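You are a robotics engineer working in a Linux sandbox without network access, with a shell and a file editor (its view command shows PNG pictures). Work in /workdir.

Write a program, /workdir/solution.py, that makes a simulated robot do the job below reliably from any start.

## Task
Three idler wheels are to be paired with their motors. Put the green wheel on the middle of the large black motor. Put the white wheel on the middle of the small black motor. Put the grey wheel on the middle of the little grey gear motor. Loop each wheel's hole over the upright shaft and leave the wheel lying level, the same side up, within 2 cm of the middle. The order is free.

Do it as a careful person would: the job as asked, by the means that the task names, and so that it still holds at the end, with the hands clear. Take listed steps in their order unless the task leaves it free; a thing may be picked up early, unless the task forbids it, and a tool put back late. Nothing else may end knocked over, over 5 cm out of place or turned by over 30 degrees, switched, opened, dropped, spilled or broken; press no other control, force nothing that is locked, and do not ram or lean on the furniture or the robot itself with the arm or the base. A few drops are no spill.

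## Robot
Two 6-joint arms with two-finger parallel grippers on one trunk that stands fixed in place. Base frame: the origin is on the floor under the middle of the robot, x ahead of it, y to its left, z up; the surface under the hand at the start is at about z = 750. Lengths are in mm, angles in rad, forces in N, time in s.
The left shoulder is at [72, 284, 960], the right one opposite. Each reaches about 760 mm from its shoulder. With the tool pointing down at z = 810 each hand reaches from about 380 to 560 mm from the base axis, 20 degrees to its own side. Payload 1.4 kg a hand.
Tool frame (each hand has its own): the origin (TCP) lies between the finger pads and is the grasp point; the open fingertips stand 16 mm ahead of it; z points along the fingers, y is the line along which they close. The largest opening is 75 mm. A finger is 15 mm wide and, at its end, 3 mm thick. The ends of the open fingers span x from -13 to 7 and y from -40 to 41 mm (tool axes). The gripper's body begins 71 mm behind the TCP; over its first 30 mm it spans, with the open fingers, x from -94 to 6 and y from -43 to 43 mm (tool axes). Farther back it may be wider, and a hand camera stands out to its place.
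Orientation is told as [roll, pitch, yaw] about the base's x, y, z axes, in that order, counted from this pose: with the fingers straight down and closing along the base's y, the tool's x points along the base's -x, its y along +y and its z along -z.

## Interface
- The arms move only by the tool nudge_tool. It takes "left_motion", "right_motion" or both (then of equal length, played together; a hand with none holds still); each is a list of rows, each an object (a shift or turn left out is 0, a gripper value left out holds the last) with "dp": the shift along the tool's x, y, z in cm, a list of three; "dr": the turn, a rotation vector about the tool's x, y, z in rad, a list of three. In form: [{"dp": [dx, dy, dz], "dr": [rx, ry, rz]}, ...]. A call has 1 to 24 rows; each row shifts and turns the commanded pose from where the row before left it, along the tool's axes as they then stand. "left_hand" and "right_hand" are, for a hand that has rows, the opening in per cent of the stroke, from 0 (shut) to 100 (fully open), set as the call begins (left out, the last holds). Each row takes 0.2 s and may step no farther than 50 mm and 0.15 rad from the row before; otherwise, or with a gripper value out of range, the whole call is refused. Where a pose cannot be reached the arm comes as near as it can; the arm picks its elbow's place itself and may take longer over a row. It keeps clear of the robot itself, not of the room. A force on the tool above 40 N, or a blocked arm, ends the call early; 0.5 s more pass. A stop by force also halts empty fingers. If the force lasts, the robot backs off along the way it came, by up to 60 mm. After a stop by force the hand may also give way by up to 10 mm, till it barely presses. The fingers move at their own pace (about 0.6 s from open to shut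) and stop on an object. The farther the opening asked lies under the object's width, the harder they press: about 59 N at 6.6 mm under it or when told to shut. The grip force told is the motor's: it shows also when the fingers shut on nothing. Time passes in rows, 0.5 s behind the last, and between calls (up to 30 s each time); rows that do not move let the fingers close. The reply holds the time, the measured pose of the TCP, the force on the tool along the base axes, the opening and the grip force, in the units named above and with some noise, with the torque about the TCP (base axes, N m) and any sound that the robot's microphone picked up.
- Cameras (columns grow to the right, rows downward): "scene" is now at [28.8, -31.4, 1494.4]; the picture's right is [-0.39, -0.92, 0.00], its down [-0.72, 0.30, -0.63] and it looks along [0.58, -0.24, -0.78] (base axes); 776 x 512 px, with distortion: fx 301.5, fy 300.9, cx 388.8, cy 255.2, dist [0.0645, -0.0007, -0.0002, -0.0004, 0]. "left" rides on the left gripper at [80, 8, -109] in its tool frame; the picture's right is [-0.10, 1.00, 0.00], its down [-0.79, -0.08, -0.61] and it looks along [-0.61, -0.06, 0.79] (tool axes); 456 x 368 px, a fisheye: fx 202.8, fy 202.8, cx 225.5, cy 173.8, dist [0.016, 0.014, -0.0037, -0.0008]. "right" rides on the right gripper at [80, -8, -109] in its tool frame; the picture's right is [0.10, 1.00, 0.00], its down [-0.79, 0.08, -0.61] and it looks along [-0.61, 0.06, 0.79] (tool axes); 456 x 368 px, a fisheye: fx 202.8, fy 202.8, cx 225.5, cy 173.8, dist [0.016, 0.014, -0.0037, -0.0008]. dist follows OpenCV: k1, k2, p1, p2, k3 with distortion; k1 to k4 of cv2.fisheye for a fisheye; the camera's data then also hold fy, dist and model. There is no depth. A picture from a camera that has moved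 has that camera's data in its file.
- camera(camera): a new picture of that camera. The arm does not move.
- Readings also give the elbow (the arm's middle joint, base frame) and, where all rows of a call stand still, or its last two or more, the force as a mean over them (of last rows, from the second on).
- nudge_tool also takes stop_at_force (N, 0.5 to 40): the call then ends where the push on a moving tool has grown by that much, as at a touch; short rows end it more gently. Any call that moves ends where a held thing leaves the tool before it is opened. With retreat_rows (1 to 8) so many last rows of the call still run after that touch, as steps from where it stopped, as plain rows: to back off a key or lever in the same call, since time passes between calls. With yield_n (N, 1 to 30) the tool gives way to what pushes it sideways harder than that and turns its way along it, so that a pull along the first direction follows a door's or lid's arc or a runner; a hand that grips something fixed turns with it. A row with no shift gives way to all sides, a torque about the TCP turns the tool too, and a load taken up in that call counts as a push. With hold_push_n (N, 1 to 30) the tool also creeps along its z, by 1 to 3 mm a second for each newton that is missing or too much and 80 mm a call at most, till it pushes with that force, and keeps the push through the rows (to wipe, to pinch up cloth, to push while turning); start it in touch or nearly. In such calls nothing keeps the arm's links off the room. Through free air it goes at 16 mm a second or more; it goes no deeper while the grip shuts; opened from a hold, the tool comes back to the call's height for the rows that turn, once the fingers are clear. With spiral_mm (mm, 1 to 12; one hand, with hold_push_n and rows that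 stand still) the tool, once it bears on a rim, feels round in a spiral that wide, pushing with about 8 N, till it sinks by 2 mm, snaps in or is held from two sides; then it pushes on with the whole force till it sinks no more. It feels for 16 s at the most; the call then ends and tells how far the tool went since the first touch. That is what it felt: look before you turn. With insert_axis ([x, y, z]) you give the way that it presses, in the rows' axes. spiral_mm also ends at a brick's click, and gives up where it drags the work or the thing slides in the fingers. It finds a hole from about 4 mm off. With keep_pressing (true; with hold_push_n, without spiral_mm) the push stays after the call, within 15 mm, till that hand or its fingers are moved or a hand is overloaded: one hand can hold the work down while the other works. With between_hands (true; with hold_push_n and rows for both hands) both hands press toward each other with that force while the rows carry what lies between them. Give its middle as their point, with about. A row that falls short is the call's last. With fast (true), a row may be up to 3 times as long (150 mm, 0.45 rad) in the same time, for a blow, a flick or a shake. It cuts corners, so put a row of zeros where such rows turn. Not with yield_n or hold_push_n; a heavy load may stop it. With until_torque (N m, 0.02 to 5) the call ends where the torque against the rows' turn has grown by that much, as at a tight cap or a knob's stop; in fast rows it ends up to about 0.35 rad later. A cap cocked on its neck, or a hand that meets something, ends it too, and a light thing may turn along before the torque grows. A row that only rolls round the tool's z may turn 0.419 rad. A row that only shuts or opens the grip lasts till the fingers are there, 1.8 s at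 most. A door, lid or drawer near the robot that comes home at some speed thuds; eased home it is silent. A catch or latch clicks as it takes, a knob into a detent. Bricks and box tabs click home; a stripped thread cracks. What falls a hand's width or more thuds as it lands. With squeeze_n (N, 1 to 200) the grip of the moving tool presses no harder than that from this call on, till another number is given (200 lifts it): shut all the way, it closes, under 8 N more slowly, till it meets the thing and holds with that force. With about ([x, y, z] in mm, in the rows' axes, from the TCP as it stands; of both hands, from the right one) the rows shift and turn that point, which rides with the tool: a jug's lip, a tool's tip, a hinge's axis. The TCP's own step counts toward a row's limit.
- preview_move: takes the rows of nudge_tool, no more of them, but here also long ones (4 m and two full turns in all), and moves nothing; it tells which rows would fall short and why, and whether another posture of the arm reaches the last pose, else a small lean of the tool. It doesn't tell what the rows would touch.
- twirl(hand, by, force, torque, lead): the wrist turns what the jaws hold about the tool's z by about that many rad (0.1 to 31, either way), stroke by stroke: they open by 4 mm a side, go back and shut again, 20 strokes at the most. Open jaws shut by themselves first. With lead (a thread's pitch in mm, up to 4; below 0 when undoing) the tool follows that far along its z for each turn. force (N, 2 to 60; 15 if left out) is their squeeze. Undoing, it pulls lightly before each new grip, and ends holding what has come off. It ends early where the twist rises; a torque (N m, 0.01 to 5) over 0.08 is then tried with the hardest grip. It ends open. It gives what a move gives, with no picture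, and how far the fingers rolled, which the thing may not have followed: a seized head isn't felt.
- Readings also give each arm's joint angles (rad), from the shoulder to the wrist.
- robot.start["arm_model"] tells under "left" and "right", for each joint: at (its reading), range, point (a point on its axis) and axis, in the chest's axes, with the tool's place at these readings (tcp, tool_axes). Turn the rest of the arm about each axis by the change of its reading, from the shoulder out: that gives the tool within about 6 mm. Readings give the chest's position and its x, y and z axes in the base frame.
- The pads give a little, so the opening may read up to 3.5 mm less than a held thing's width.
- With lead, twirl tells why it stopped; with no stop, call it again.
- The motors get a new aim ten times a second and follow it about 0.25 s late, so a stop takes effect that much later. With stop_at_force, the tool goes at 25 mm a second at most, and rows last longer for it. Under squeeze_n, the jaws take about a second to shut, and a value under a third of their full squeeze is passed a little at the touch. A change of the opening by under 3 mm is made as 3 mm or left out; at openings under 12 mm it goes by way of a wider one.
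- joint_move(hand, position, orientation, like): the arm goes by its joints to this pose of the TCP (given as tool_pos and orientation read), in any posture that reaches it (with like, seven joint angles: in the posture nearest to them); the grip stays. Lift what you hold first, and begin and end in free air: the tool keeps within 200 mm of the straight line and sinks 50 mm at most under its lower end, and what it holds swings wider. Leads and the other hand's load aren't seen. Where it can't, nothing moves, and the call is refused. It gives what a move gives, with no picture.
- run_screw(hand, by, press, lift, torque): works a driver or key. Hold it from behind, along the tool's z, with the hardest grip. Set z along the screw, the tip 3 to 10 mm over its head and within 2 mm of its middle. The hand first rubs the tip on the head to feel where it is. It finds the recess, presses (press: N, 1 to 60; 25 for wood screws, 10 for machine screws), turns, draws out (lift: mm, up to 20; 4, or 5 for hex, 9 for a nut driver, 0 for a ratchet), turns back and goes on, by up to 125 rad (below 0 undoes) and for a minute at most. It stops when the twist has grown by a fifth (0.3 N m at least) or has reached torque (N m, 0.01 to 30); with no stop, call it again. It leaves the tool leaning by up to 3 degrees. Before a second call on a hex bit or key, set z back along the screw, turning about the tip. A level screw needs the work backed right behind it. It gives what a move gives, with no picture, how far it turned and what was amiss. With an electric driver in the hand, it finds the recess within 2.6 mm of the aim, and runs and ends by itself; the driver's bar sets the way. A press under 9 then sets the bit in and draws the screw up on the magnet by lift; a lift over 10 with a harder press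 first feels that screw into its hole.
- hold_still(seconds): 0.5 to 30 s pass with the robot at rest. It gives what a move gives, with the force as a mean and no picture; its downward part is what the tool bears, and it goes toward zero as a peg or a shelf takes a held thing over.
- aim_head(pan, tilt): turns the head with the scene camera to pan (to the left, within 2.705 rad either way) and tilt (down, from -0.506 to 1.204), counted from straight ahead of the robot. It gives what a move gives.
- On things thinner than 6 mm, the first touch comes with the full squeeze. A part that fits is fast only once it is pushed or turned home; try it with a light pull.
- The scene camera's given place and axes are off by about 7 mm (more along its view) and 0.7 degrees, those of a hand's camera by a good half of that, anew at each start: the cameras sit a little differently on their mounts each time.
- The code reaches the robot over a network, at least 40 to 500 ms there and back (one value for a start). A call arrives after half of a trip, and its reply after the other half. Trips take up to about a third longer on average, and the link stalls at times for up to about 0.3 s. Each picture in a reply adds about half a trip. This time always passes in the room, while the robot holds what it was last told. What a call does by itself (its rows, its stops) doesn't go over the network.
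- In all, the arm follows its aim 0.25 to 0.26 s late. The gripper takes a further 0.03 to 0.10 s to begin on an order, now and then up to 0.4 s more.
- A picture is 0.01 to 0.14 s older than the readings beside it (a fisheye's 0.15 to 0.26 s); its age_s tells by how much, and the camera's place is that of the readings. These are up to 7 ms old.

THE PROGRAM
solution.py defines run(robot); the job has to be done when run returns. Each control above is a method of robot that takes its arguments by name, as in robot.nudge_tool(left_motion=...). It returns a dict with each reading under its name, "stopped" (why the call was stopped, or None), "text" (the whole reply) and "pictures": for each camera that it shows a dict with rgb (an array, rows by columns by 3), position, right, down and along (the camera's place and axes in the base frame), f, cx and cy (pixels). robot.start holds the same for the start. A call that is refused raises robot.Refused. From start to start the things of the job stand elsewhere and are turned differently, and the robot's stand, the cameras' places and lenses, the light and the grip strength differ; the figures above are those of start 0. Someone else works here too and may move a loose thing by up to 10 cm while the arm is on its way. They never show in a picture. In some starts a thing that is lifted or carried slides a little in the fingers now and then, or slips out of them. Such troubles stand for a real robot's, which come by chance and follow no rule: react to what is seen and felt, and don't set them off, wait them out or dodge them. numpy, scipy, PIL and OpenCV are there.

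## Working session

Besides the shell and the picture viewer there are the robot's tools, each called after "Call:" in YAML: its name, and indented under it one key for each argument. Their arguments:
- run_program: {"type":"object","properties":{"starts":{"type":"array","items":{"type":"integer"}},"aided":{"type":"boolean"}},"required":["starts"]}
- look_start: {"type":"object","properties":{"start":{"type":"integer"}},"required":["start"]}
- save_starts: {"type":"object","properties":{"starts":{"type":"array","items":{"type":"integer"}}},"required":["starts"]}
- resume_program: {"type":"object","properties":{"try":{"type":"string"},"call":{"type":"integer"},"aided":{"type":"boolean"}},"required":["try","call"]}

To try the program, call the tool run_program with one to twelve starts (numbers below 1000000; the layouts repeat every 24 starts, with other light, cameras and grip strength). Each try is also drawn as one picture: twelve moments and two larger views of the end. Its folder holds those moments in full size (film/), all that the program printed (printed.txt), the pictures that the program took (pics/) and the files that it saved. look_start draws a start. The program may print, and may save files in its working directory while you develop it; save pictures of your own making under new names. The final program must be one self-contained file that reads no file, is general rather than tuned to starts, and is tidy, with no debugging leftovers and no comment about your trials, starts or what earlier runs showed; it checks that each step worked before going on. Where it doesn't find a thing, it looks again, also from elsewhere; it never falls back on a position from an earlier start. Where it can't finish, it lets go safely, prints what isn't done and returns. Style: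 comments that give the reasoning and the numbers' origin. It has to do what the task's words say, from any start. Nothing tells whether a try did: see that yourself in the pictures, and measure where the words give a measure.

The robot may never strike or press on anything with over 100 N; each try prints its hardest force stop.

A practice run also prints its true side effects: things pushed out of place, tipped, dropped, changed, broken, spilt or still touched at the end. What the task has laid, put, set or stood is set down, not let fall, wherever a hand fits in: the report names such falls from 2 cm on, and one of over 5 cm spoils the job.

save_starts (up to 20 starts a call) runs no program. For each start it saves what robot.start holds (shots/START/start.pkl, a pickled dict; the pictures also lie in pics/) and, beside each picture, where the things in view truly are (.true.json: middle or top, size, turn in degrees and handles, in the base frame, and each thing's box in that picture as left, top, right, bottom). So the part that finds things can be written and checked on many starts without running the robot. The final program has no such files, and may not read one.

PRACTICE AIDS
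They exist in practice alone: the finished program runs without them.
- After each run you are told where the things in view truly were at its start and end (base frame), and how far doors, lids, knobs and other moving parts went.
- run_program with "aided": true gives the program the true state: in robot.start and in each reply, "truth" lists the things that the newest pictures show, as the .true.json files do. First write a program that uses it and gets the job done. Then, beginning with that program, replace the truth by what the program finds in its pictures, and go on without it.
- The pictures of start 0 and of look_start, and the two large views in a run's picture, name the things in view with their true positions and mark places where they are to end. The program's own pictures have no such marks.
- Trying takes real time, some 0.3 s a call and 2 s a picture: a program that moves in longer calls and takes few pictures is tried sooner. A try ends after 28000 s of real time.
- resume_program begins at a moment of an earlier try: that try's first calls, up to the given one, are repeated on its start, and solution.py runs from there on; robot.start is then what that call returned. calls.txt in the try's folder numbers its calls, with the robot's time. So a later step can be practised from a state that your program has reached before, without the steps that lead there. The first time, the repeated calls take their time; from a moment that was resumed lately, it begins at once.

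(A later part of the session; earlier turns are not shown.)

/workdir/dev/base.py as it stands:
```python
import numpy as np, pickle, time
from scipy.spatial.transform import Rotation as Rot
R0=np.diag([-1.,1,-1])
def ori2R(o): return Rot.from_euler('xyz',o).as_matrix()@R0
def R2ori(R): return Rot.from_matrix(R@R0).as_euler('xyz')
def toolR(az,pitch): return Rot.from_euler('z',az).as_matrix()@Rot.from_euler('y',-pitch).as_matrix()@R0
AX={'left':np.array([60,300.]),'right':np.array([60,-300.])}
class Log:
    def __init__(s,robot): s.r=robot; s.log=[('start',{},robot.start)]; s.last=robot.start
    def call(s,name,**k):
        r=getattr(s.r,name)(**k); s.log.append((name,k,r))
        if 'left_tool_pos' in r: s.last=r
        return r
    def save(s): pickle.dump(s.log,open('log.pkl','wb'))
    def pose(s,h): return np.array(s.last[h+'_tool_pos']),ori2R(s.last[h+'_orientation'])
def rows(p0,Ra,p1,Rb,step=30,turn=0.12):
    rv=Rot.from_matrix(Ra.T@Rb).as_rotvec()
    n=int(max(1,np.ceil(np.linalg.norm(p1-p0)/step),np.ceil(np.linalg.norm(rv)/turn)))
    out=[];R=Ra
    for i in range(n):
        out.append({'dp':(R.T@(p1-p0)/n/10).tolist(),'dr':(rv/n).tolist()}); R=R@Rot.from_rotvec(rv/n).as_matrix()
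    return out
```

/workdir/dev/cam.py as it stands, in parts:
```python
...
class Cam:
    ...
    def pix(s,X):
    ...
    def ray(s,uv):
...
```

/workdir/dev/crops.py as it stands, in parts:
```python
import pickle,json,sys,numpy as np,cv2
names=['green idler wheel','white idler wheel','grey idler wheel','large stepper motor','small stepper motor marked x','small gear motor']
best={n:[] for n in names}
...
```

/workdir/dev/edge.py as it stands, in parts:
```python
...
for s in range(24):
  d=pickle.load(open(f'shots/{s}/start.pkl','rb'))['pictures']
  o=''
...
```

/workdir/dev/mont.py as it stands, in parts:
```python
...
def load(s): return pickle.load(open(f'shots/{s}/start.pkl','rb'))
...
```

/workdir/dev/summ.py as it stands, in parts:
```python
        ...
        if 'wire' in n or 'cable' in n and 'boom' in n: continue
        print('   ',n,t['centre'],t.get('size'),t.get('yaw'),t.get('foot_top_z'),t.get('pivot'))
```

```bash
cd /workdir; cat > dev/vis.py <<'E'
import numpy as np, cv2
from scipy.spatial.transform import Rotation as Rot
from cam import Cam
def circle(r,cx=0,n=72):
    a=np.arange(n)*2*np.pi/n; return np.c_[cx+r*np.cos(a),r*np.sin(a)]
def rect(x0,x1,y0,y1): return np.array([[x0,y0],[x1,y0],[x1,y1],[x0,y1]],float)
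def octagon(a,c):
    b=a-c; return np.array([[a,-b],[a,b],[b,a],[-b,a],[-a,b],[-a,-b],[-b,-a],[b,-a]],float)
class Prism:
    def __init__(s,o,z0,z1,use='tbs',solid=True):
        s.o=o; s.z0=z0; s.z1=z1; s.use=use; s.solid=solid; s.round=len(o)>20
        s.d=np.roll(o,-1,0)-o; s.len=np.linalg.norm(s.d,axis=1); s.n=np.c_[s.d[:,1],-s.d[:,0]]/s.len[:,None]
        s.N=np.r_[np.c_[s.n,np.zeros(len(o))],[[0,0,1],[0,0,-1]]]; s.D=np.r_[(s.n*o).sum(1),z1,-z0]
    def edges(s,eye,step):
        front=((eye[:2]-s.o)*s.n).sum(1)>0
        cum=np.r_[0,np.cumsum(s.len)]; t=np.arange(step/2,cum[-1],step); i=np.searchsorted(cum,t)-1
        xy=s.o[i]+s.d[i]*((t-cum[i])/s.len[i])[:,None]; T=np.c_[s.d[i]/s.len[i,None],np.zeros(len(i))]
        if s.round:
            c=s.o.mean(0); u=xy-c; T=np.c_[-u[:,1],u[:,0],0*t]; T/=np.linalg.norm(T,axis=1,keepdims=True)
        out=[]
        if 't' in s.use:
            k=front[i]|(eye[2]>s.z1); out.append(np.c_[xy,np.full(len(i),s.z1),T,front[i]*1][k])
        if 'b' in s.use:
            k=front[i]|(eye[2]<s.z0); out.append(np.c_[xy,np.full(len(i),s.z0),T,0*t+2][k])
        if 's' in s.use:
            prev=np.roll(front,1)
            for v,sil in zip(s.o[(front!=prev) if s.round else (front|prev)],(front!=prev)[(front!=prev) if s.round else (front|prev)]):
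                z=np.arange(s.z0+step/2,s.z1,step); out.append(np.c_[np.tile(v,(len(z),1)),z,np.tile([0,0,1,3 if sil else 4],(len(z),1))])
        return np.vstack(out) if out else np.zeros((0,7))
    def hides(s,P,eye):
        a=P@s.N.T-s.D+0.05; b=(eye-P)@s.N.T
        t=-a/np.where(np.abs(b)<1e-9,1e-9,b)
        return np.maximum(np.where(b<0,t,0).max(1),0)<np.where(b>=0,t,1).min(1)
def outline(shape,eye,step):
    out=[]
    for i,p in enumerate(shape):
        E=p.edges(eye,step)
        for q in shape:
            if q is not p and q.solid and len(E): E=E[~q.hides(E[:,:3],eye)]
        E[:,6]+=10*i
        out.append(E)
    E=np.vstack(out); return E[:,:3],E[:,3:6],E[:,6].astype(int)
PAR={'wheel':dict(r=27.6,h=12,rh=10.5),
     'large':dict(a=28.5,c=6.5,h=49.5,rb=12.5,hb=51,rs=3.2,hs=69),
     'small':dict(a=21,c=4.8,h=38.5,rb=11,hb=40,rs=2.5,hs=62),
     'gear':dict(r=15.7,h=27,off=4.5,rs=5,hs=40,ear=22,ew=3.5,he=26,bx=20.3,bw=7.5,b0=6,b1=22)}
def make(kind,p=None):
    p=p or PAR[kind]
    if kind=='wheel': return [Prism(circle(p['r']),0,p['h']),Prism(circle(p['rh']),p['h']-1,p['h'],'t',False)]
    if kind in('large','small'):
        return [Prism(octagon(p['a'],p['c']),0,p['h']),Prism(circle(p['rb']),p['h'],p['hb'],'t'),Prism(circle(p['rs']),p['hb'],p['hs'],'ts')]
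    o=-p['off']
    return [Prism(circle(p['r'],o),0,p['h']),Prism(circle(p['rs']),p['h'],p['hs'],'ts'),
            Prism(rect(o-p['ew'],o+p['ew'],-p['ear'],p['ear']),p['he']-.8,p['he'],'t'),Prism(rect(o+12,o+p['bx'],-p['bw'],p['bw']),p['b0'],p['b1'])]
GAMMA=2.2
def prep(cam):
    cam.lin=cv2.GaussianBlur((cam.rgb.astype(np.float32)/255)**GAMMA,(0,0),0.5)
    g=cv2.GaussianBlur(np.log(cam.rgb.astype(np.float32)+25),(0,0),1.0)
    gx=cv2.Sobel(g,-1,1,0)/8; gy=cv2.Sobel(g,-1,0,1)/8
    cam.S=np.stack([(gx*gx).sum(2),2*(gx*gy).sum(2),(gy*gy).sum(2)],-1)
    return cam
def view(cam,shape,R,t,px=1.3):
    """R,t: object in the camera frame"""
    eye=-R.T@t; P,T,tag=outline(shape,eye,px*np.linalg.norm(t)/cam.f[0])
    X=P@R.T+t; uv=cam.pix(X); d=cam.pix(X+0.1*T@R.T)-uv
    L=np.linalg.norm(d,axis=1); n=np.c_[d[:,1],-d[:,0]]/L[:,None]
    w=L/0.1*np.linalg.norm(t)/cam.f[0]
    H,W=cam.rgb.shape[:2]; k=(uv[:,0]>3)&(uv[:,0]<W-4)&(uv[:,1]>3)&(uv[:,1]<H-4)
    if getattr(cam,'mask',None) is not None: k[k]=~cam.mask[uv[k,1].round().astype(int),uv[k,0].round().astype(int)]
    return P[k],uv[k],n[k],np.minimum(w[k],1),tag[k]
def search(cam,shape,R,t,reach,stride=1):
    P,uv,n,w,tag=view(cam,shape,R,t,2.0)
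    if len(P)<10: return 0,t
    g=np.arange(-reach,reach+1,stride); sh=np.stack(np.meshgrid(g,g),-1).reshape(-1,2)
    H,W=cam.S.shape[:2]; q=uv.round().astype(int)[None]+sh[:,None]
    S=cam.S[q[...,1].clip(0,H-1),q[...,0].clip(0,W-1)]
    a=(S*np.c_[n[:,0]**2,n[:,0]*n[:,1],n[:,1]**2]).sum(-1).clip(0); b=S[...,0]+S[...,2]
    sc=((2*a-b)/(b+0.04**2))@w/w.sum(); i=sc.argmax()
    c=P.mean(0)@R.T+t; return sc[i],t+cam.ray(cam.pix(c)+sh[i])*np.linalg.norm(c)-c
def measure(cam,uv,n,reach):
    s=np.arange(-reach-1,reach+1.01,0.5); tg=np.c_[-n[:,1],n[:,0]]
    prof=0
    for o in(-0.7,0.7):
        q=(uv+o*tg)[:,None]+s[None,:,None]*n[:,None]
        prof=prof+cv2.remap(cam.lin,q.astype(np.float32),None,cv2.INTER_CUBIC,borderMode=cv2.BORDER_REPLICATE)/2
    g=np.linalg.norm(prof[:,2:]-prof[:,:-2],axis=2); s=s[1:-1]
    rel=g/(np.linalg.norm(prof[:,1:-1],axis=2)+0.02)
    pk=(g[:,1:-1]>g[:,:-2])&(g[:,1:-1]>=g[:,2:])
    sc=pk*rel[:,1:-1]*np.exp(-0.5*(s[1:-1]/(0.6*reach))**2); j=sc.argmax(1)+1; i=np.arange(len(uv))
    a,b,c=g[i,j-1],g[i,j],g[i,j+1]
    off=s[j]+0.5*0.5*(a-c)/np.minimum(a-2*b+c,-1e-9)
    ok=sc.max(1)>0
    return np.where(ok,off,0),np.where(ok,rel[i,j],0)
def refine(cam,shape,R,t,tilt=0.07,reaches=(4,3,3,2,2,1.5,1.5),yawprior=0.3,detail=False):
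    R0=R.copy(); t0=t.copy()
    for reach in reaches:
        P,uv,n,w,tag=view(cam,shape,R,t)
        if len(P)<10: return R,t,None
        off,st=measure(cam,uv,n,reach); w0=w*st**2/(st**2+0.12**2)
        X=P@R.T+t
        Ju=np.stack([((cam.pix(X+0.01*e)-uv)*n).sum(1)/0.01 for e in np.eye(3)],1)
        J=np.c_[Ju,np.cross(P@R.T,Ju)@R]
        pr=np.r_[[1/100.**2]*3,1/tilt**2,1/tilt**2,1/yawprior**2]; e=np.r_[t0-t,Rot.from_matrix(R.T@R0).as_rotvec()]
        x=np.zeros(6)
        for it in range(4):
            r=off-J@x; wt=w0/(1+(r/(0.25*reach))**2)
            A=J.T@(J*wt[:,None])+np.diag(pr); x=np.linalg.solve(A,J.T@(wt*off)+pr*e)
        t=t+x[:3]; R=R@Rot.from_rotvec(x[3:]).as_matrix()
    r=off-J@x
    info=dict(q=(w*(np.abs(r)<0.7)*(st>0.08)).sum()/w.sum(),cov=np.linalg.inv(A),n=len(P),uv=uv+n*(J@x)[:,None],nrm=n,r=r,wt=wt,tag=tag,P=P,st=st)
    return R,t,info
def draw(cam,info,size=400,gain=1.2):
    uv=info['uv']; c=(uv.min(0)+uv.max(0))/2; h=(uv.max(0)-uv.min(0)).max()/2+8; k=size/2/h
    z=cv2.warpAffine(cam.rgb,np.array([[k,0,size/2-k*c[0]],[0,k,size/2-k*c[1]]]),(size,size),flags=cv2.INTER_CUBIC)
    z=np.clip(z*gain,0,255).astype(np.uint8)
    for p,r,st in zip(uv,info['r'],info['st']):
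        q=(p-c)*k+size/2; cv2.circle(z,(int(q[0]*16),int(q[1]*16)),20,(0,255,255) if abs(r)<.7 and st>.08 else (255,0,0),-1,cv2.LINE_AA,4)
    return z
def montage(ims,fn,cols=5):
    ims=list(ims)
    while len(ims)%cols: ims.append(ims[0]*0)
    cv2.imwrite(fn,np.vstack([np.hstack(ims[i:i+cols]) for i in range(0,len(ims),cols)])[:,:,::-1])
KIND={'green idler wheel':'wheel','white idler wheel':'wheel','grey idler wheel':'wheel','large stepper motor':'large','small stepper motor marked x':'small','small gear motor':'gear'}
def truepose(t):
    k=KIND[t['name']]; y=np.radians(t['yaw']); c=np.array(t['centre'],float); c[2]=t['foot_top_z'][0]
    if k=='gear': y+=np.pi/2; c[:2]+=2.2*np.array([np.cos(y),np.sin(y)])
    if k in('large','small'): c[:2]-=4.5*np.array([np.cos(y),np.sin(y)])
    return Rot.from_euler('z',y).as_matrix(),c
E
cat > dev/fit1.py <<'E'
import pickle,sys
sys.path.insert(0,'dev')
from vis import *
np.set_printoptions(precision=1,suppress=True,linewidth=200)
log=pickle.load(open('runs/004_start2/log.pkl','rb'))
T={t['name']:t for t in log[0][2]['truth'] if t['name'] in KIND}
ims=[];res=[]
for i,(n,k,r) in enumerate(log):
    if n!='camera': continue
    c,p=list(r['pictures'].items())[0]; cam=prep(Cam(p))
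    for name,t in T.items():
        Ro,to=truepose(t); R=cam.R.T@Ro; t0=cam.R.T@(to-cam.p)
        if np.linalg.norm(t0)>260: continue
        uv=cam.pix(t0)
        if not(20<uv[0]<436 and 0<uv[1]<200): continue
        sh=make(KIND[name]); sc,t1=search(cam,sh,R,t0,18)
        R2,t2,info=refine(cam,sh,R,t1)
        if info is None: continue
        print(i,c,name[:12],f'sc {sc:.2f} q {info["q"]:.2f} d {np.linalg.norm(t0):.0f}','err',cam.R@(t2-t0),'rot',np.degrees(Rot.from_matrix(cam.R@R2@Ro.T).as_rotvec()),'sd',np.sqrt(np.diag(info['cov']))*[1,1,1,57,57,57])
        z=draw(cam,info,330); cv2.putText(z,f'{i}',(2,14),0,.5,(255,255,255),1); ims.append(z)
        res.append((i,name,R2,t2,info['q']))
montage(ims[:36],'dev/m0.png',6)
pickle.dump(res,open('dev/res4.pkl','wb'))
E
python3 dev/fit1.py
```

```text
4 left grey idler w sc 0.70 q 0.79 d 215 err [ 6.5 -7.3 -2.9] rot [-2.2 -7.9  0.5] sd [ 0.3  0.4  0.9  2.1  1.6 16.1]
6 left grey idler w sc 0.57 q 0.73 d 163 err [ 4.9 -9.6 -5.2] rot [-3.7 -1.7 -0. ] sd [ 0.4  0.3  0.8  2.3  2.3 17.1]
6 left small gear m sc 0.49 q 0.69 d 209 err [  7.1 -12.1  -7.8] rot [-1.2 -4.5 -0.7] sd [0.4 0.4 1.6 0.9 0.8 1. ]
8 left grey idler w sc 0.72 q 0.83 d 178 err [ 4.  -9.2 -3.8] rot [-0.4 -1.4 -3.3] sd [ 0.2  0.1  0.7  0.9  0.8 15.5]
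10 left grey idler w sc 0.73 q 0.85 d 164 err [  8.1 -10.4   4.4] rot [ -0.3  -2.1 -13. ] sd [ 0.1  0.2  0.7  0.5  0.4 12.4]
10 left small gear m sc 0.49 q 0.71 d 260 err [ 10.5 -12.2   4.2] rot [-0.2 -2.6 -1.3] sd [0.6 0.6 3.3 1.2 1.  2. ]
12 left grey idler w sc 0.63 q 0.80 d 173 err [ 10.9 -12.1   2.7] rot [-1.1 -1.9  3. ] sd [ 0.2  0.4  0.6  0.9  0.7 14.1]
12 left small gear m sc 0.49 q 0.73 d 240 err [ 21.3 -17.6  -3.8] rot [-2.9 -4.   1.2] sd [0.5 0.7 2.6 1.1 0.9 1.3]
14 left small gear m sc 0.53 q 0.69 d 188 err [ 16.9 -16.8  -4.2] rot [-3.5 -4.5  1. ] sd [0.3 0.5 1.3 0.8 0.6 0.8]
16 left small gear m sc 0.48 q 0.80 d 201 err [ 12.7 -12.6  -7. ] rot [-1.5 -4.  -0.3] sd [0.3 0.5 1.2 0.7 0.6 0.9]
18 left grey idler w sc 0.81 q 0.81 d 178 err [11.3 -8.5 -1.8] rot [-2.2 -2.1  1.2] sd [ 0.3  0.4  0.5  0.5  0.6 15.9]
18 left small gear m sc 0.55 q 0.53 d 187 err [ 8.8 -7.4 -0.1] rot [ 0.7 -0.3 -0.3] sd [0.4 0.4 1.5 0.8 0.7 1.1]
20 left small gear m sc 0.40 q 0.67 d 193 err [  9.4 -17.1  -5.3] rot [-1.9 -3.4  1.4] sd [0.3 0.5 1.4 0.7 0.9 0.9]
22 left small gear m sc 0.38 q 0.66 d 159 err [ 11.  -13.6   6.1] rot [ 0.1 -2.3 -1.5] sd [0.2 0.2 0.9 0.6 0.5 1. ]
24 left small gear m sc 0.25 q 0.64 d 138 err [ 12.1 -12.6   3.7] rot [-0.5 -2.3 -0.5] sd [0.2 0.3 0.5 0.5 0.4 0.5]
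26 left small gear m sc 0.31 q 0.40 d 132 err [ 4.6 -4.9  4.2] rot [-1.9 -3.1 -2.3] sd [0.3 0.4 0.6 0.7 0.6 0.7]
28 left small gear m sc 0.27 q 0.34 d 115 err [-0.3 -2.3  3.6] rot [ 0.4 -1.  -2.3] sd [0.3 0.3 0.4 0.6 0.5 0.7]
31 left grey idler w sc 0.76 q 0.91 d 223 err [ 10.2 -16.5  11.1] rot [-1.6 -2.3 -3.3] sd [ 0.3  0.7  0.9  0.7  0.6 14.6]
35 right large steppe sc 0.63 q 0.60 d 223 err [ 0.3 -2.4 -5.4] rot [ 0.2 -3.   1.7] sd [0.4 0.3 0.6 0.5 0.3 0.5]
37 right green idler  sc 0.31 q 0.41 d 260 err [ -3.7  -4.7 -10.3] rot [ 3.4  1.7 -0.9] sd [ 0.5  1.1  3.9  1.6  1.1 16.9]
37 right large steppe sc 0.58 q 0.55 d 195 err [ 3.1 -2.9 -5.8] rot [-1.7 -0.6  1.7] sd [0.2 0.2 0.5 0.2 0.3 0.3]
39 right green idler  sc 0.68 q 0.71 d 221 err [-1.7 -4.4 -1. ] rot [-1.7  0.5  6.6] sd [ 0.2  0.6  1.3  0.8  0.7 13. ]
39 right large steppe sc 0.58 q 0.61 d 171 err [ 1.7 -6.4 -4.6] rot [-1.9 -1.5  1.5] sd [0.4 0.2 0.6 0.4 0.4 0.4]
41 right green idler  sc 0.73 q 0.81 d 259 err [2.8 0.6 1.7] rot [-1.2  0.1  1.8] sd [ 0.6  0.9  1.5  1.   0.9 16.1]
43 right small steppe sc 0.59 q 0.64 d 200 err [ 5.3  1.8 -4.2] rot [-1.  -0.7  0.7] sd [0.3 0.4 0.7 0.5 0.4 0.7]
45 right large steppe sc 0.04 q 0.37 d 186 err [228.9 182.7  30.8] rot [-0.9  6.4  4.6] sd [0.2 0.1 0.6 0.2 0.2 0.5]
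45 right small steppe sc 0.60 q 0.67 d 171 err [ 5.7  1.4 -1.5] rot [-0.8 -1.   1.2] sd [0.3 0.2 0.5 0.4 0.4 0.7]
49 right green idler  sc 0.85 q 0.87 d 258 err [8.  1.2 1.6] rot [-1.1 -1.   1.2] sd [ 1.1  1.1  1.1  0.7  0.7 16.8]
49 right white idler  sc 0.86 q 0.87 d 230 err [ 3.4 -1.2 -1.8] rot [-0.5 -1.   0. ] sd [ 0.3  0.9  1.1  0.8  0.8 17.1]
53 right white idler  sc 0.89 q 0.90 d 253 err [ 8.4  3.8 -1.9] rot [ 1.2 -1.7  3. ] sd [ 0.3  1.3  1.5  1.2  1.1 15.4]
```

View /workdir/dev/m0.png

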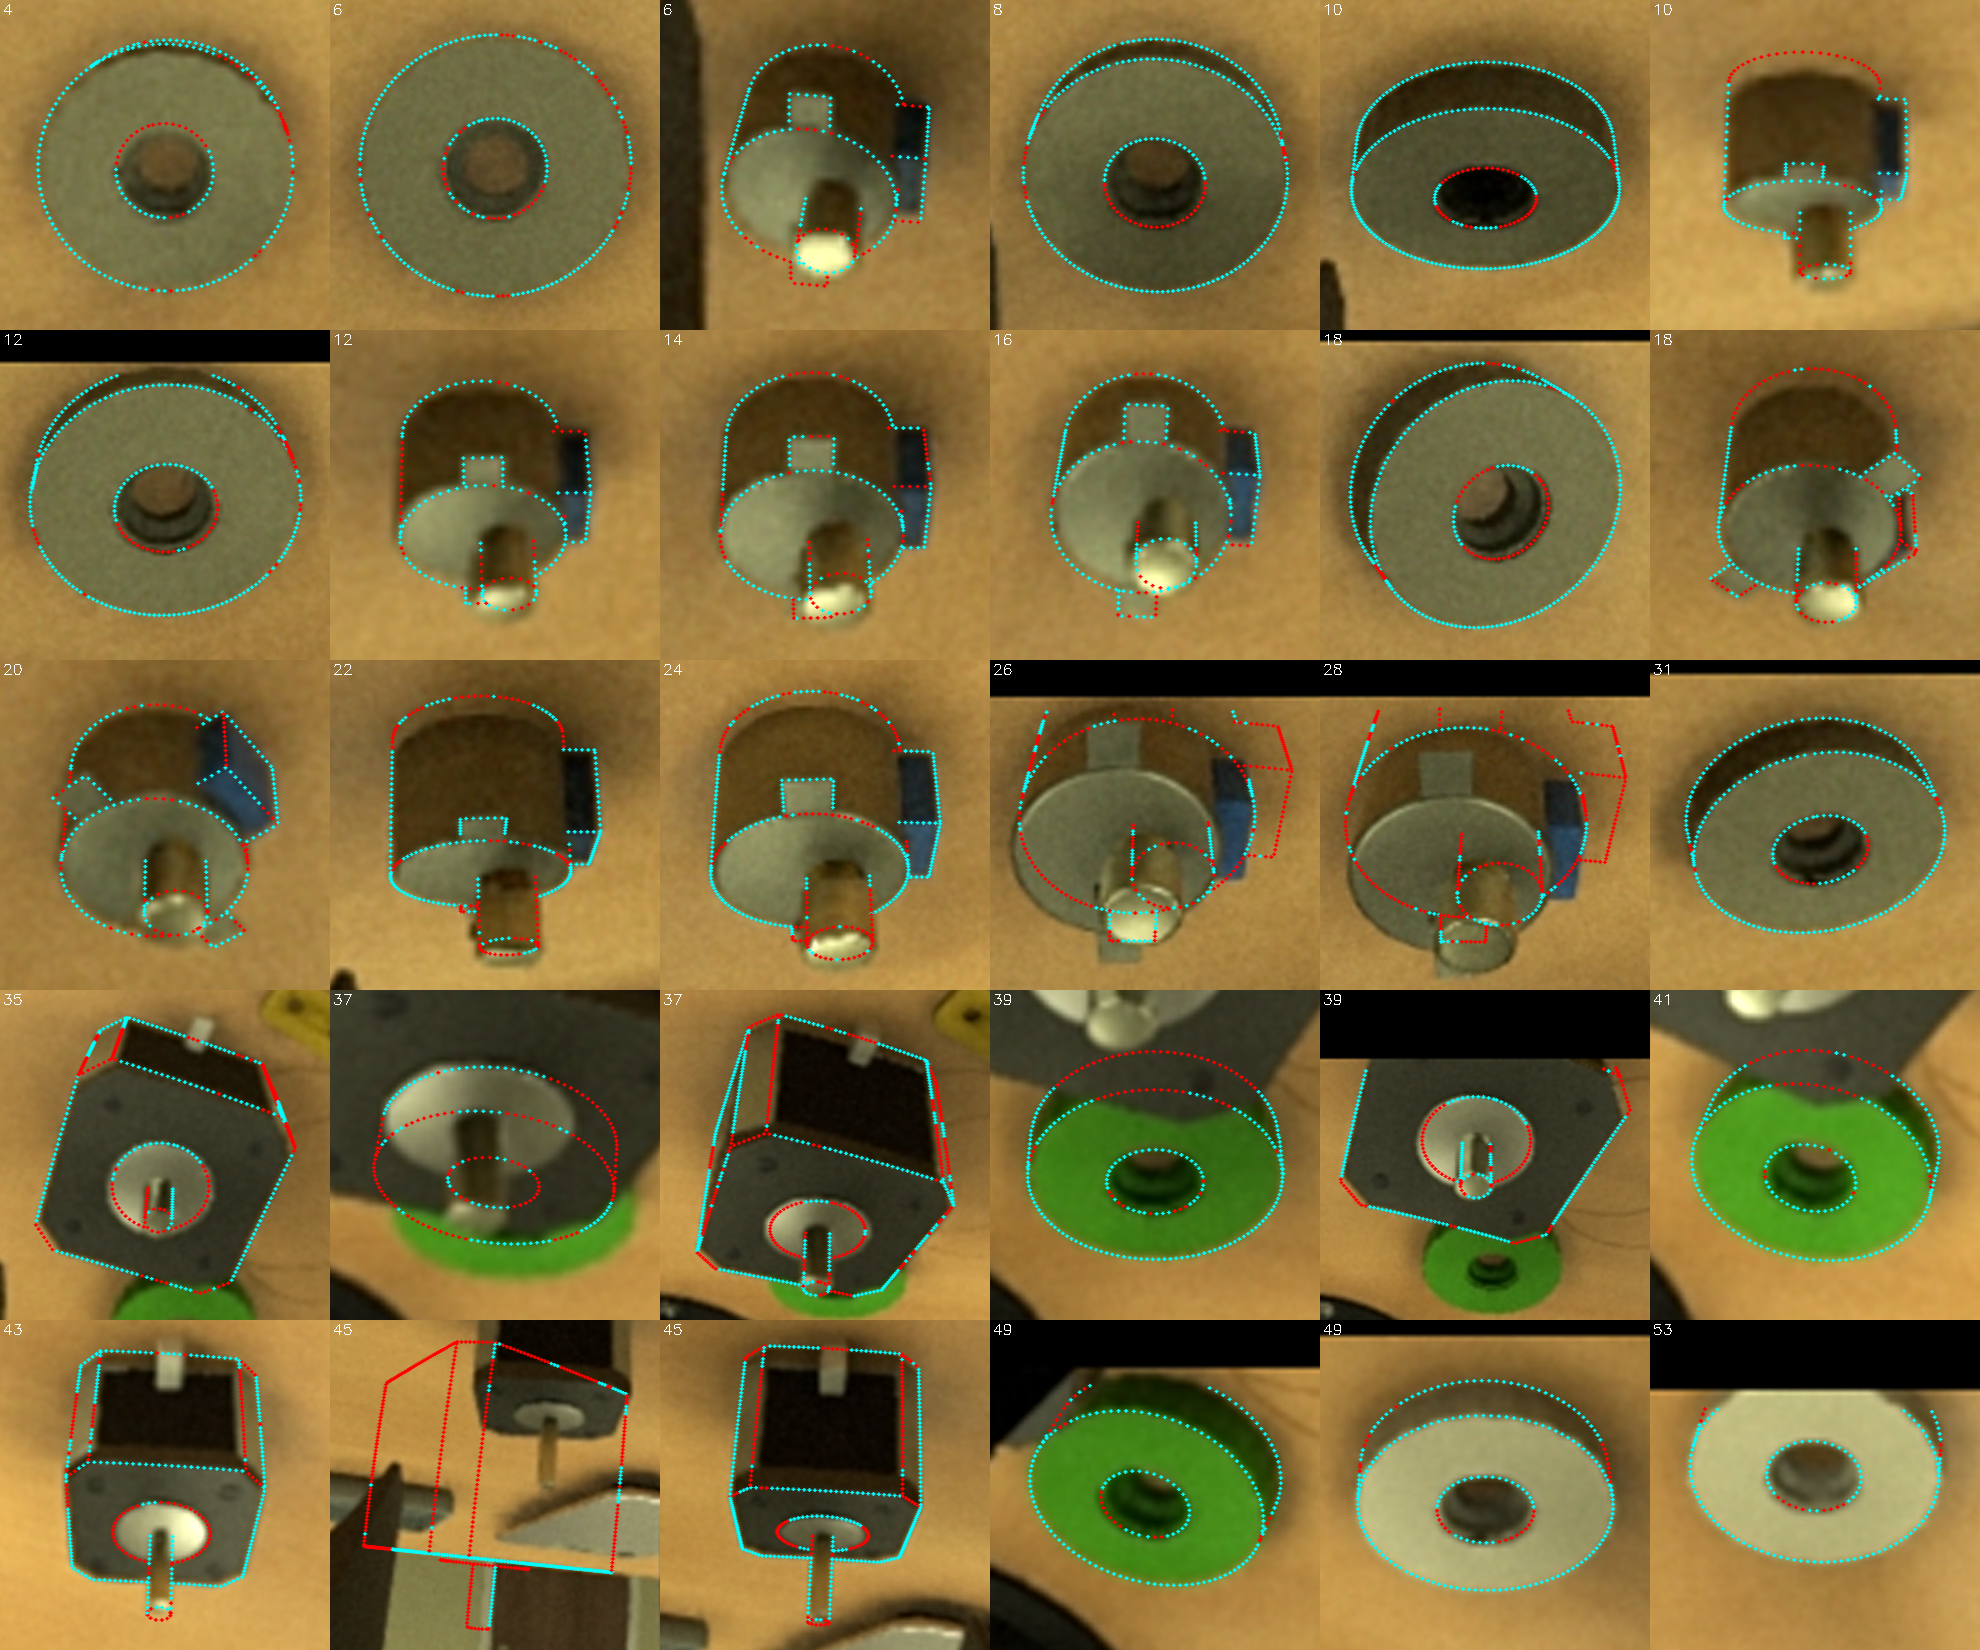

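```bash
cd /workdir; cat > dev/kin.py <<'E'
import numpy as np
from scipy.spatial.transform import Rotation as Rot
J6=[0,1,3,4,5,6]
class Kin:
    def __init__(s,start,h):
        m=start['arm_model'][h]; c=np.array(start['chest position'])
        s.at=np.array(m['at'])[J6]; s.rng=np.array(m['range'])[J6]; s.pt=np.array(m['point'])[J6]+c; s.ax=np.array(m['axis'])[J6]; s.ax/=np.linalg.norm(s.ax,axis=1,keepdims=True)
        s.tcp=np.array(m['tcp'])+c; s.R=Rot.from_matrix(np.array(m['tool_axes']).T).as_matrix()
    def fk(s,q,full=False):
        R=np.eye(3); t=np.zeros(3); P=[];A=[]
        for p,a,d in zip(s.pt,s.ax,q-s.at):
            P.append(R@p+t); A.append(R@a); r=Rot.from_rotvec(a*d).as_matrix(); t=t+R@(p-r@p); R=R@r
        p=R@s.tcp+t
        if full: P=np.array(P); A=np.array(A); return p,R@s.R,np.r_[np.cross(A,p-P).T,A.T],P
        return p,R@s.R
    def ik(s,p,R,q):
        q=np.array(q,float); W=np.array([1,1,1,200,200,200.])
        for i in range(60):
            p1,R1,J,_=s.fk(q,True); e=np.r_[p-p1,Rot.from_matrix(R@R1.T).as_rotvec()]*W
            if np.abs(e).max()<1e-3: break
            J=J*W[:,None]; q=np.clip(q+np.clip(np.linalg.solve(J.T@J+4*np.eye(6),J.T@e),-.3,.3),*s.rng.T)
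        return q,np.linalg.norm(e)
E
cat > dev/fric.py <<'E'
import pickle,sys
sys.path.insert(0,'dev')
from kin import *; from base import *
np.set_printoptions(precision=2,suppress=True,linewidth=200)
log=pickle.load(open(sys.argv[1]+'/log.pkl','rb')); st=log[0][2]
K={h:Kin(st,h) for h in('left','right')}
cmd={h:(np.array(st[h+'_tool_pos']),ori2R(st[h+'_orientation'])) for h in K}; last={h:np.array(st[h+'_joint angles'])[J6] for h in K}
for n,k,r in log:
    if n!='nudge_tool': continue
    for h in K:
        if h+'_motion' not in k: continue
        p,R=cmd[h]
        for row in k[h+'_motion']: p=p+R@np.array(row.get('dp',[0,0,0]))*10; R=R@Rot.from_rotvec(row.get('dr',[0,0,0])).as_matrix()
        cmd[h]=p,R; q=np.array(r[h+'_joint angles'])[J6]; qc,e=K[h].ik(p,R,q)
        pf,Rf,J,_=K[h].fk(q,True); J[:3]/=1000
        tau=J.T@np.r_[r[h+'_ft_force'],r[h+'_ft_torque']]
        print(h[0],'dq',np.degrees(q-last[h]).round(0),'lag',np.degrees(qc-q),'tau',tau,'fkerr',pf-r[h+'_tool_pos'],np.degrees(Rot.from_matrix(Rf@ori2R(r[h+'_orientation']).T).magnitude()).round(2)); last[h]=q
E
python3 dev/fric.py runs/004_start2
```

```text
l dq [ -7.  10.  -7.  -3.   0. -24.] lag [-0.34  0.6  -0.43 -0.19  0.1  -0.45] tau [ 0.29  0.06  0.79  0.73 -0.15  0.07] fkerr [-0.31  0.31 -0.34] 0.07
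l dq [ -6.  14. -10.  -5.   0.  -6.] lag [-0.06  1.03 -0.65 -0.23 -0.01 -0.22] tau [ 0.31  0.58  1.75  1.44 -0.15  0.07] fkerr [-0.57  0.09 -0.  ] 0.14
l dq [  0.  14. -17.   2.   0.   0.] lag [-0.29  0.6  -0.52  0.64 -0.01 -0.4 ] tau [-0.01  0.81  1.88  1.62  0.04 -0.1 ] fkerr [-0.2   0.24 -0.61] 0.12
l dq [  0. -14.  27. -12.   0.   0.] lag [ 0.03 -0.79  0.49 -0.58 -0.01 -0.08] tau [-0.26 -0.63 -1.83 -1.36  0.15 -0.06] fkerr [-0.29  0.34 -0.22] 0.1
l dq [  1. -21.  38. -45.   2.   0.] lag [ 0.14 -0.31  0.25 -0.53  0.26 -0.18] tau [ 0.08  0.12 -0.71 -0.49 -0.07 -0.01] fkerr [ 0.14 -0.1   0.34] 0.06
l dq [  2.   3. -20.  15.   1.   1.] lag [ 0.16  0.58 -0.47  0.28  0.4   0.25] tau [-0.03  0.18  1.65  1.21 -0.   -0.13] fkerr [ 0.06 -0.24  0.15] 0.02
l dq [  0.  12. -16.   3.   0.   0.] lag [ 0.24  0.91 -0.83  0.77  0.44  0.26] tau [-0.39  0.24  1.5   1.14  0.1  -0.13] fkerr [ 0.31 -0.01 -0.03] 0.07
l dq [ -0.  17. -34.  34.  -1.   0.] lag [-0.02  0.97 -1.11  1.02 -0.21  0.28] tau [ 0.    1.01  1.76  1.44  0.   -0.01] fkerr [ 0.44  0.02 -0.26] 0.09
l dq [ 2. -7. 15. -9. 17. 46.] lag [ 0.09 -0.63 -0.33  0.19  0.14  0.17] tau [ 0.05  0.01 -0.4  -0.4  -0.05  0.02] fkerr [-0.11  0.11 -0.26] 0.06
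l dq [ -3.  -4.   5.  -7. -31. -85.] lag [-0.29  0.84 -0.44  0.35 -0.5  -0.53] tau [ 0.89  0.4   1.53  1.29 -0.25  0.23] fkerr [-0.37 -0.28 -0.34] 0.07
l dq [  2. -12.  37. -50.  17.  38.] lag [ 0.36 -1.02  0.25 -0.09  0.35  0.47] tau [ 0.16  0.41 -0.79 -0.49 -0.1   0.01] fkerr [-0.26 -0.02 -0.11] 0.04
l dq [ -0.   4. -12.   6.  -0.  -0.] lag [ 0.1   0.91 -1.15  1.01  0.19  0.15] tau [-0.58  0.31  1.34  0.79  0.23 -0.06] fkerr [-0.77  0.02 -0.88] 0.12
l dq [ -0.  14. -30.  27.  -1.   0.] lag [-0.17  0.9  -0.69  0.58 -0.2   0.32] tau [ 0.47  0.27  1.63  1.41 -0.14 -0.  ] fkerr [0.22 0.23 0.26] 0.08
l dq [ 0.  2.  0. -2.  0.  0.] lag [-0.17  0.61  0.74 -0.5  -0.2   0.32] tau [ 0.19 -0.29  0.13  0.26 -0.04 -0.08] fkerr [ 0.44 -0.07  0.56] 0.14
l dq [  0. -11.   8.   3.   0.   0.] lag [-0.06 -0.6   0.45  0.38 -0.05  0.21] tau [-0.25 -0.85 -2.1  -1.57  0.05 -0.  ] fkerr [-0.02  0.17 -0.05] 0.04
l dq [ 11. -39.  52. -23.   9.   8.] lag [-0.06 -1.03  0.55 -0.37 -0.06 -0.01] tau [-0.08 -0.21 -1.12 -0.64 -0.04 -0.  ] fkerr [-0.26  0.18 -0.29] 0.16
r dq [ -7.   8.   9. -24.   0.  -7.] lag [-0.29  0.7   0.51 -0.71  0.37 -0.54] tau [ 0.35 -0.5   0.02  0.43 -0.23  0.05] fkerr [-0.12  0.13  0.51] 0.06
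r dq [  0.   5.   6. -11.   0.   0.] lag [-0.29  0.24  0.88 -0.56  0.37 -0.54] tau [ 0.26 -0.54 -0.39  0.05 -0.18  0.06] fkerr [-0.33 -0.25  0.1 ] 0.07
r dq [  1. -21.  31. -38.   3.  -0.] lag [ 0.09 -0.51  0.61 -0.87  0.05 -0.01] tau [-0.31 -0.2  -0.91 -0.54  0.14 -0.02] fkerr [ 0.11 -0.17  0.09] 0.06
r dq [ -1.  10. -14.   3.  -0.  -1.] lag [-0.22  0.58 -0.32  0.13 -0.34 -0.26] tau [ 0.3   0.48  1.39  0.82 -0.12  0.06] fkerr [0.18 0.28 0.56] 0.12
r dq [ 10.  -7.  -1.  10.  -7. -10.] lag [ 0.33 -0.12 -0.77  0.32 -0.12 -0.27] tau [-0.15  0.47  0.15 -0.12  0.1   0.03] fkerr [0.2  0.08 0.3 ] 0.12
r dq [  7.  48. -60.  10.   4.   5.] lag [ 0.08  0.88 -0.42  0.32  0.2   0.28] tau [-0.54  0.8   1.96  1.53  0.15 -0.11] fkerr [0.44 0.1  0.85] 0.16
r dq [  0.  -4.  20. -25.   0.   0.] lag [ 0.03 -1.24  0.43 -0.42  0.04  0.3 ] tau [ 0.14  0.04 -1.27 -0.91 -0.01 -0.04] fkerr [-0.08  0.33 -0.2 ] 0.09
r dq [  0.  14. -33.  17.   0.   0.] lag [ 0.19  0.7  -0.13 -0.08  0.15  0.41] tau [ 0.21  0.36  1.59  1.43 -0.1   0.02] fkerr [0.31 0.02 0.59] 0.14
r dq [  8. -57.  77. -19.   5.   5.] lag [-0.31 -0.82  0.75  0.    0.03  0.09] tau [-0.28 -0.35 -1.15 -0.68  0.11 -0.07] fkerr [-0.55 -0.4  -0.45] 0.14
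l dq [  0.  41. -70.  72. -12.  22.] lag [-0.38  1.16 -1.26  0.77 -0.41  0.02] tau [ 0.68  0.68  1.77  1.56 -0.14 -0.13] fkerr [-0.02 -0.15  0.27] 0.1
r dq [ -9.   5. -16.  29. -43. -55.] lag [-0.14  0.57 -0.67  0.42 -0.3  -0.11] tau [ 0.78  0.34  1.23  0.74 -0.23  0.13] fkerr [ 0.13 -0.11  0.18] 0.11
r dq [  0.  -1. -13.  16.   0.  -0.] lag [-0.14 -0.66 -0.59  0.48 -0.3   0.  ] tau [ 0.25  0.7   0.4  -0.07  0.06 -0.02] fkerr [0.16 0.17 0.09] 0.07
```

```bash
cd /workdir; cat > dev/bundle.sh <<'E'
#!/bin/bash
# bundle dev modules and an experiment into solution.py
cd /workdir; cat dev/base.py dev/cam.py dev/kin.py dev/vis.py $1 | grep -v '^from cam import' > solution.py
E
chmod +x dev/bundle.sh
cat > dev/exp2.py <<'E'
np.set_printoptions(precision=2,suppress=True,linewidth=200)
def run(robot):
    L=Log(robot); K={h:Kin(robot.start,h) for h in AX}
    cmd={h:L.pose(h) for h in AX}
    T={t['name']:t for t in robot.start['truth']}
    def go(h,p,R,rest=1,step=30,**k):
        p=np.array(p,float)
        r=L.call('nudge_tool',**{h+'_motion':rows(*cmd[h],p,R,step)+[{}]*rest},**k); cmd[h]=(p,R)
        if r['stopped']: print('STOP',r['stopped'])
        return r
    def settle(h,p,R,n=3):
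        for i in range(n):
            q,Q=L.pose(h); e=p-q
            go(h,cmd[h][0]+e,R)
    def pic(h): return prep(Cam(L.call('camera',camera=h)['pictures'][h]))
    def find(h,name,pos,reach=25):
        cam=pic(h); Ro,_=truepose(T[name]); R=cam.R.T@Ro; t0=cam.R.T@(pos-cam.p); sh=make(KIND[name])
        sc,t1=search(cam,sh,R,t0,reach); R2,t2,info=refine(cam,sh,R,t1); P=cam.R@t2+cam.p
        print('find',name,sc,info['q'],P); return P
    try:
        go('left',[400,60,900],toolR(0,0)); go('right',[380,-130,960],toolR(0.8,0.6))
        for p,pi in (([400,-70,960],0.5),([360,-60,1000],0.5),([330,-60,1060],0.6),([380,-70,1020],0.3)):
            go('right',p,toolR(1.45,pi),3); pic('right')
        go('right',[300,-240,990],toolR(0.3,0.3))
        h='left'; name='grey idler wheel'; W=truepose(T[name])[1]; az=np.arctan2(*(W[:2]-AX[h])[::-1]); pi=0.6; R=toolR(az,pi)
        tip=R@np.array([6,0,16.])
        go(h,W-tip+[0,0,70],R,3); W=find(h,name,W)
        go(h,W-tip+[0,0,30],R); settle(h,W-tip+[0,0,30],R); W=find(h,name,W)
        for z in (20,14,9,6,3,1,-1,-3,-5):
            p=W-tip+[0,0,z]; q,_=L.pose(h); r=go(h,cmd[h][0]+np.r_[(p-q)[:2]*0.5,0]+[0,0,(p-q)[2] if z==20 else z-zl],R); zl=z
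            print(z,L.pose(h)[0]+tip-W,r[h+'_ft_force'])
        find(h,name,W)
        r=go(h,cmd[h][0],R,6,left_hand=0,squeeze_n=30); print(r['text'][:300]); pic(h)
        go(h,cmd[h][0]+[0,0,40],R,3); pic(h)
        def tr():
            t=[t for t in L.last['truth'] if t['name']==name][0]; q,Q=L.pose(h)
            print('pose',q,np.degrees(R2ori(Q)),'true',t['centre'],t['yaw'],t['tilt'],'d',t['centre']-q-Q@[6,0,12])
        tr()
        go(h,[560,150,860],toolR(-0.3,0.6),3); tr()
        q0,_=K[h].ik(*cmd[h],np.array(L.last[h+'_joint angles'])[J6]); sg=np.array([1,1,-1,1,1,1])
        for a in list(np.arange(0,2.01,.125))+list(np.arange(2,-2.01,-.125))+list(np.arange(-2,1.01,.125)):
            go(h,*K[h].fk(q0+np.radians(a)*sg),0); q=np.array(L.last[h+'_joint angles'])[J6]
            print('ramp',a,np.degrees(q-q0)*sg,end=' '); tr()
        rng=np.random.default_rng(0)
        for i in range(40):
            d=rng.uniform(380,600); a=rng.uniform(-.6,.2); pi=rng.uniform(.4,.8)
            go(h,[60+d*np.cos(a),300+d*np.sin(a),rng.uniform(870,930)],toolR(a+rng.uniform(-.3,.3),pi),2); tr()
        go(h,[521,110,830],toolR(-0.4,0.6),3); pic(h); tr()
    finally: L.save()
E
dev/bundle.sh dev/exp2.py
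```

```text
(no output)
```

Call:
run_program:
  starts: [2]
  aided: true

```text
start 2: the program ran to its end; ended at 244 s after 150 calls; force stops 0; side effects: wheel grey is still touched; picture: runs/005_start2/film.png
truly, at the start (base frame, mm): green idler wheel middle [456.0, -265.0, 756.0], turned -8.0 degrees; large stepper motor middle [367.0, -276.0, 775.0], turned 164.0 degrees; white idler wheel middle [408.0, -85.0, 756.0], turned -11.0 degrees; small stepper motor marked x middle [585.0, -86.0, 770.0], turned -155.0 degrees; grey idler wheel middle [421.0, 163.0, 756.0], turned 171.0 degrees; small gear motor middle [520.0, 108.0, 763.0], turned -27.0 degrees; large stepper motor shaft middle [371.0, -277.0, 809.0], turned to 0.0 degrees (shut 0.0, open 360.0); tight bore of the grey idler wheel middle [421.0, 163.0, 758.0], slid to 0.0 (shut 0.0, open 5.0); boom signal wire middle [535.0, -333.0, 980.0]; yellow motor strap middle [348.0, -206.0, 752.0], turned 63.0 degrees; black cable clip middle [334.0, -72.0, 755.0], turned 63.0 degrees; boom servo wire middle [547.0, -338.0, 966.0]; brown prototype board middle [350.0, -130.0, 752.0], turned 59.0 degrees; boom forearm middle [517.0, -408.0, 1056.0], turned to 0.0 degrees (shut 0.0, open 25.0); tight bore of the white idler wheel middle [408.0, -85.0, 758.0], slid to 0.0 (shut 0.0, open 5.0); tight bore of the green idler wheel middle [456.0, -265.0, 758.0], slid to 0.0 (shut 0.0, open 5.0)
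truly, at the end (base frame, mm): green idler wheel middle [456.0, -265.0, 756.0], turned -8.0 degrees; large stepper motor middle [367.0, -276.0, 775.0], turned 164.0 degrees; white idler wheel middle [408.0, -85.0, 756.0], turned -11.0 degrees; small stepper motor marked x middle [585.0, -86.0, 770.0], turned -155.0 degrees; grey idler wheel middle [488.0, 107.0, 785.0], turned 164.0 degrees; small gear motor middle [521.0, 108.0, 763.0], turned -28.0 degrees; tight bore of the grey idler wheel middle [488.0, 107.0, 787.0], slid to 0.0 (shut 0.0, open 5.0); large stepper motor shaft middle [371.0, -277.0, 809.0], turned to 0.0 degrees (shut 0.0, open 360.0); tight bore of the white idler wheel middle [408.0, -85.0, 758.0], slid to 0.0 (shut 0.0, open 5.0); black cable clip middle [334.0, -72.0, 755.0], turned 63.0 degrees; yellow motor strap middle [348.0, -206.0, 752.0], turned 63.0 degrees; boom signal wire middle [535.0, -333.0, 980.0]; brown prototype board middle [350.0, -130.0, 752.0], turned 59.0 degrees; boom servo wire middle [547.0, -338.0, 966.0]; tight bore of the green idler wheel middle [456.0, -265.0, 758.0], slid to 0.0 (shut 0.0, open 5.0); boom forearm middle [517.0, -408.0, 1056.0], turned to 0.0 degrees (shut 0.0, open 25.0)
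truly, parts that move: large stepper motor shaft turns from 0 (shut) to 360 (open) degrees: 0 at the start, 0 to 0 on the way, 0 at the end; tight bore of the grey idler wheel slides from 0 (shut) to 5 (open) mm: 0 at the start, 0 to 0 on the way, 0 at the end; boom forearm turns from 0 (shut) to 25 (open) degrees: 0 at the start, 0 to 0 on the way, 0 at the end; tight bore of the white idler wheel slides from 0 (shut) to 5 (open) mm: 0 at the start, 0 to 0 on the way, 0 at the end; tight bore of the green idler wheel slides from 0 (shut) to 5 (open) mm: 0 at the start, 0 to 0 on the way, 0 at the end; camera head turns from 0 (shut) to 40 (open) degrees: 0 at the start, 0 to 0 on the way, 0 at the end; shaft of the small stepper motor marked x turns from 0 (shut) to 360 (open) degrees: -0 at the start, -0 to -0 on the way, -0 at the end; gear motor shaft turns from 0 (shut) to 360 (open) degrees: 0 at the start, 0 to 0 on the way, -0 at the end
0.7   -9.63]
pose [629.5 376.  923.8] [ -0.97 -29.11  22.29] true [598.0, 369.0, 882.0] -146.0 11 d [-32.13  -7.04 -28.4 ]
pose [547.3   8.3 901.2] [  3.61 -48.47 -23.2 ] true [545.0, 20.0, 876.0] 171.0 13 d [ -7.18  12.97 -12.77]
pose [474.5  91.6 894.1] [  4.53 -43.2  -38.67] true [470.0, 102.0, 871.0] 156.0 8 d [ -8.07  12.04 -10.27]
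pose [522.3 161.1 854.2] [  2.92 -48.41 -13.01] true [517.0, 167.0, 831.0] -180.0 13 d [-10.29   6.43 -10.76]
pose [457.8  10.5 844.5] [  4.13 -42.91 -31.  ] true [455.0, 25.0, 822.0] 163.0 8 d [-6.46 15.69 -9.65]
pose [534.2 355.5 906.3] [  2.58 -28.82 -11.8 ] true [523.0, 356.0, 890.0] -179.0 7 d [-11.82   0.08  -2.9 ]
pose [475.8 173.8 873.6] [  3.9  -47.21 -30.31] true [471.0, 182.0, 850.0] 164.0 12 d [ -9.28   9.87 -11.06]
pose [480.4 335.2 857.4] [  1.78 -32.72  -6.3 ] true [470.0, 334.0, 840.0] -174.0 3 d [-11.87  -1.41  -4.07]
pose [539.3 204.1 884.5] [  3.32 -44.4  -22.46] true [533.0, 212.0, 863.0] 172.0 9 d [-10.35   8.82  -8.74]
pose [517.4 310.4 904.4] [  2.12 -41.2   -7.62] true [509.0, 310.0, 883.0] -175.0 6 d [-11.81  -0.39  -8.42]
pose [540.3 224.7 864.3] [  3.09 -46.81 -16.79] true [534.0, 231.0, 841.0] 177.0 11 d [-10.92   7.02 -10.72]
pose [514.1 -26.6 872.6] [  4.01 -45.49 -28.19] true [513.0, -13.0, 848.0] 166.0 10 d [ -5.31  14.91 -11.93]
pose [401.2 177.  874.2] [  3.9  -27.67 -31.11] true [392.0, 187.0, 857.0] 163.0 8 d [-9.83  9.43 -3.81]
pose [577.9 361.1 912.6] [  2.58 -30.19 -12.03] true [567.0, 361.0, 896.0] -179.0 5 d [-11.84  -0.45  -3.22]
pose [481.6 168.8 899.2] [  2.58 -37.01 -11.52] true [473.0, 176.0, 879.0] -178.0 2 d [-11.08   7.16  -7.02]
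pose [447.  123.2 891.9] [  4.53 -44.98 -28.59] true [443.0, 134.0, 868.0] 166.0 10 d [ -8.15  11.98 -11.2 ]
pose [502.7 374.7 864.5] [ -0.52 -34.78  19.77] true [493.0, 368.0, 846.0] -149.0 1 d [-11.54  -7.25  -5.22]
pose [594.7 246.4 911.4] [  1.38 -48.87  -0.4 ] true [589.0, 250.0, 888.0] -168.0 13 d [-10.79   3.35 -10.99]
pose [552.9  57.9 890.9] [  3.04 -30.54 -21.31] true [545.0, 71.0, 872.0] 172.0 6 d [-8.99 12.84 -5.53]
pose [436.3 172.8 871.6] [  4.01 -46.29 -20.63] true [431.0, 180.0, 848.0] 173.0 11 d [ -9.81   8.   -10.99]
pose [457.7 214.2 851.2] [  1.26 -39.59   0.57] true [449.0, 217.0, 831.0] -167.0 4 d [-11.72   2.51  -7.13]
pose [443.5   8.4 897.6] [  4.7  -43.77 -38.1 ] true [442.0, 24.0, 874.0] 156.0 9 d [ -5.21  17.26 -10.81]
pose [495.2  95.5 805. ] [  4.24 -37.18 -29.68] true [488.0, 107.0, 785.0] 164.0 3 d [-9.77 11.94 -6.84]
```

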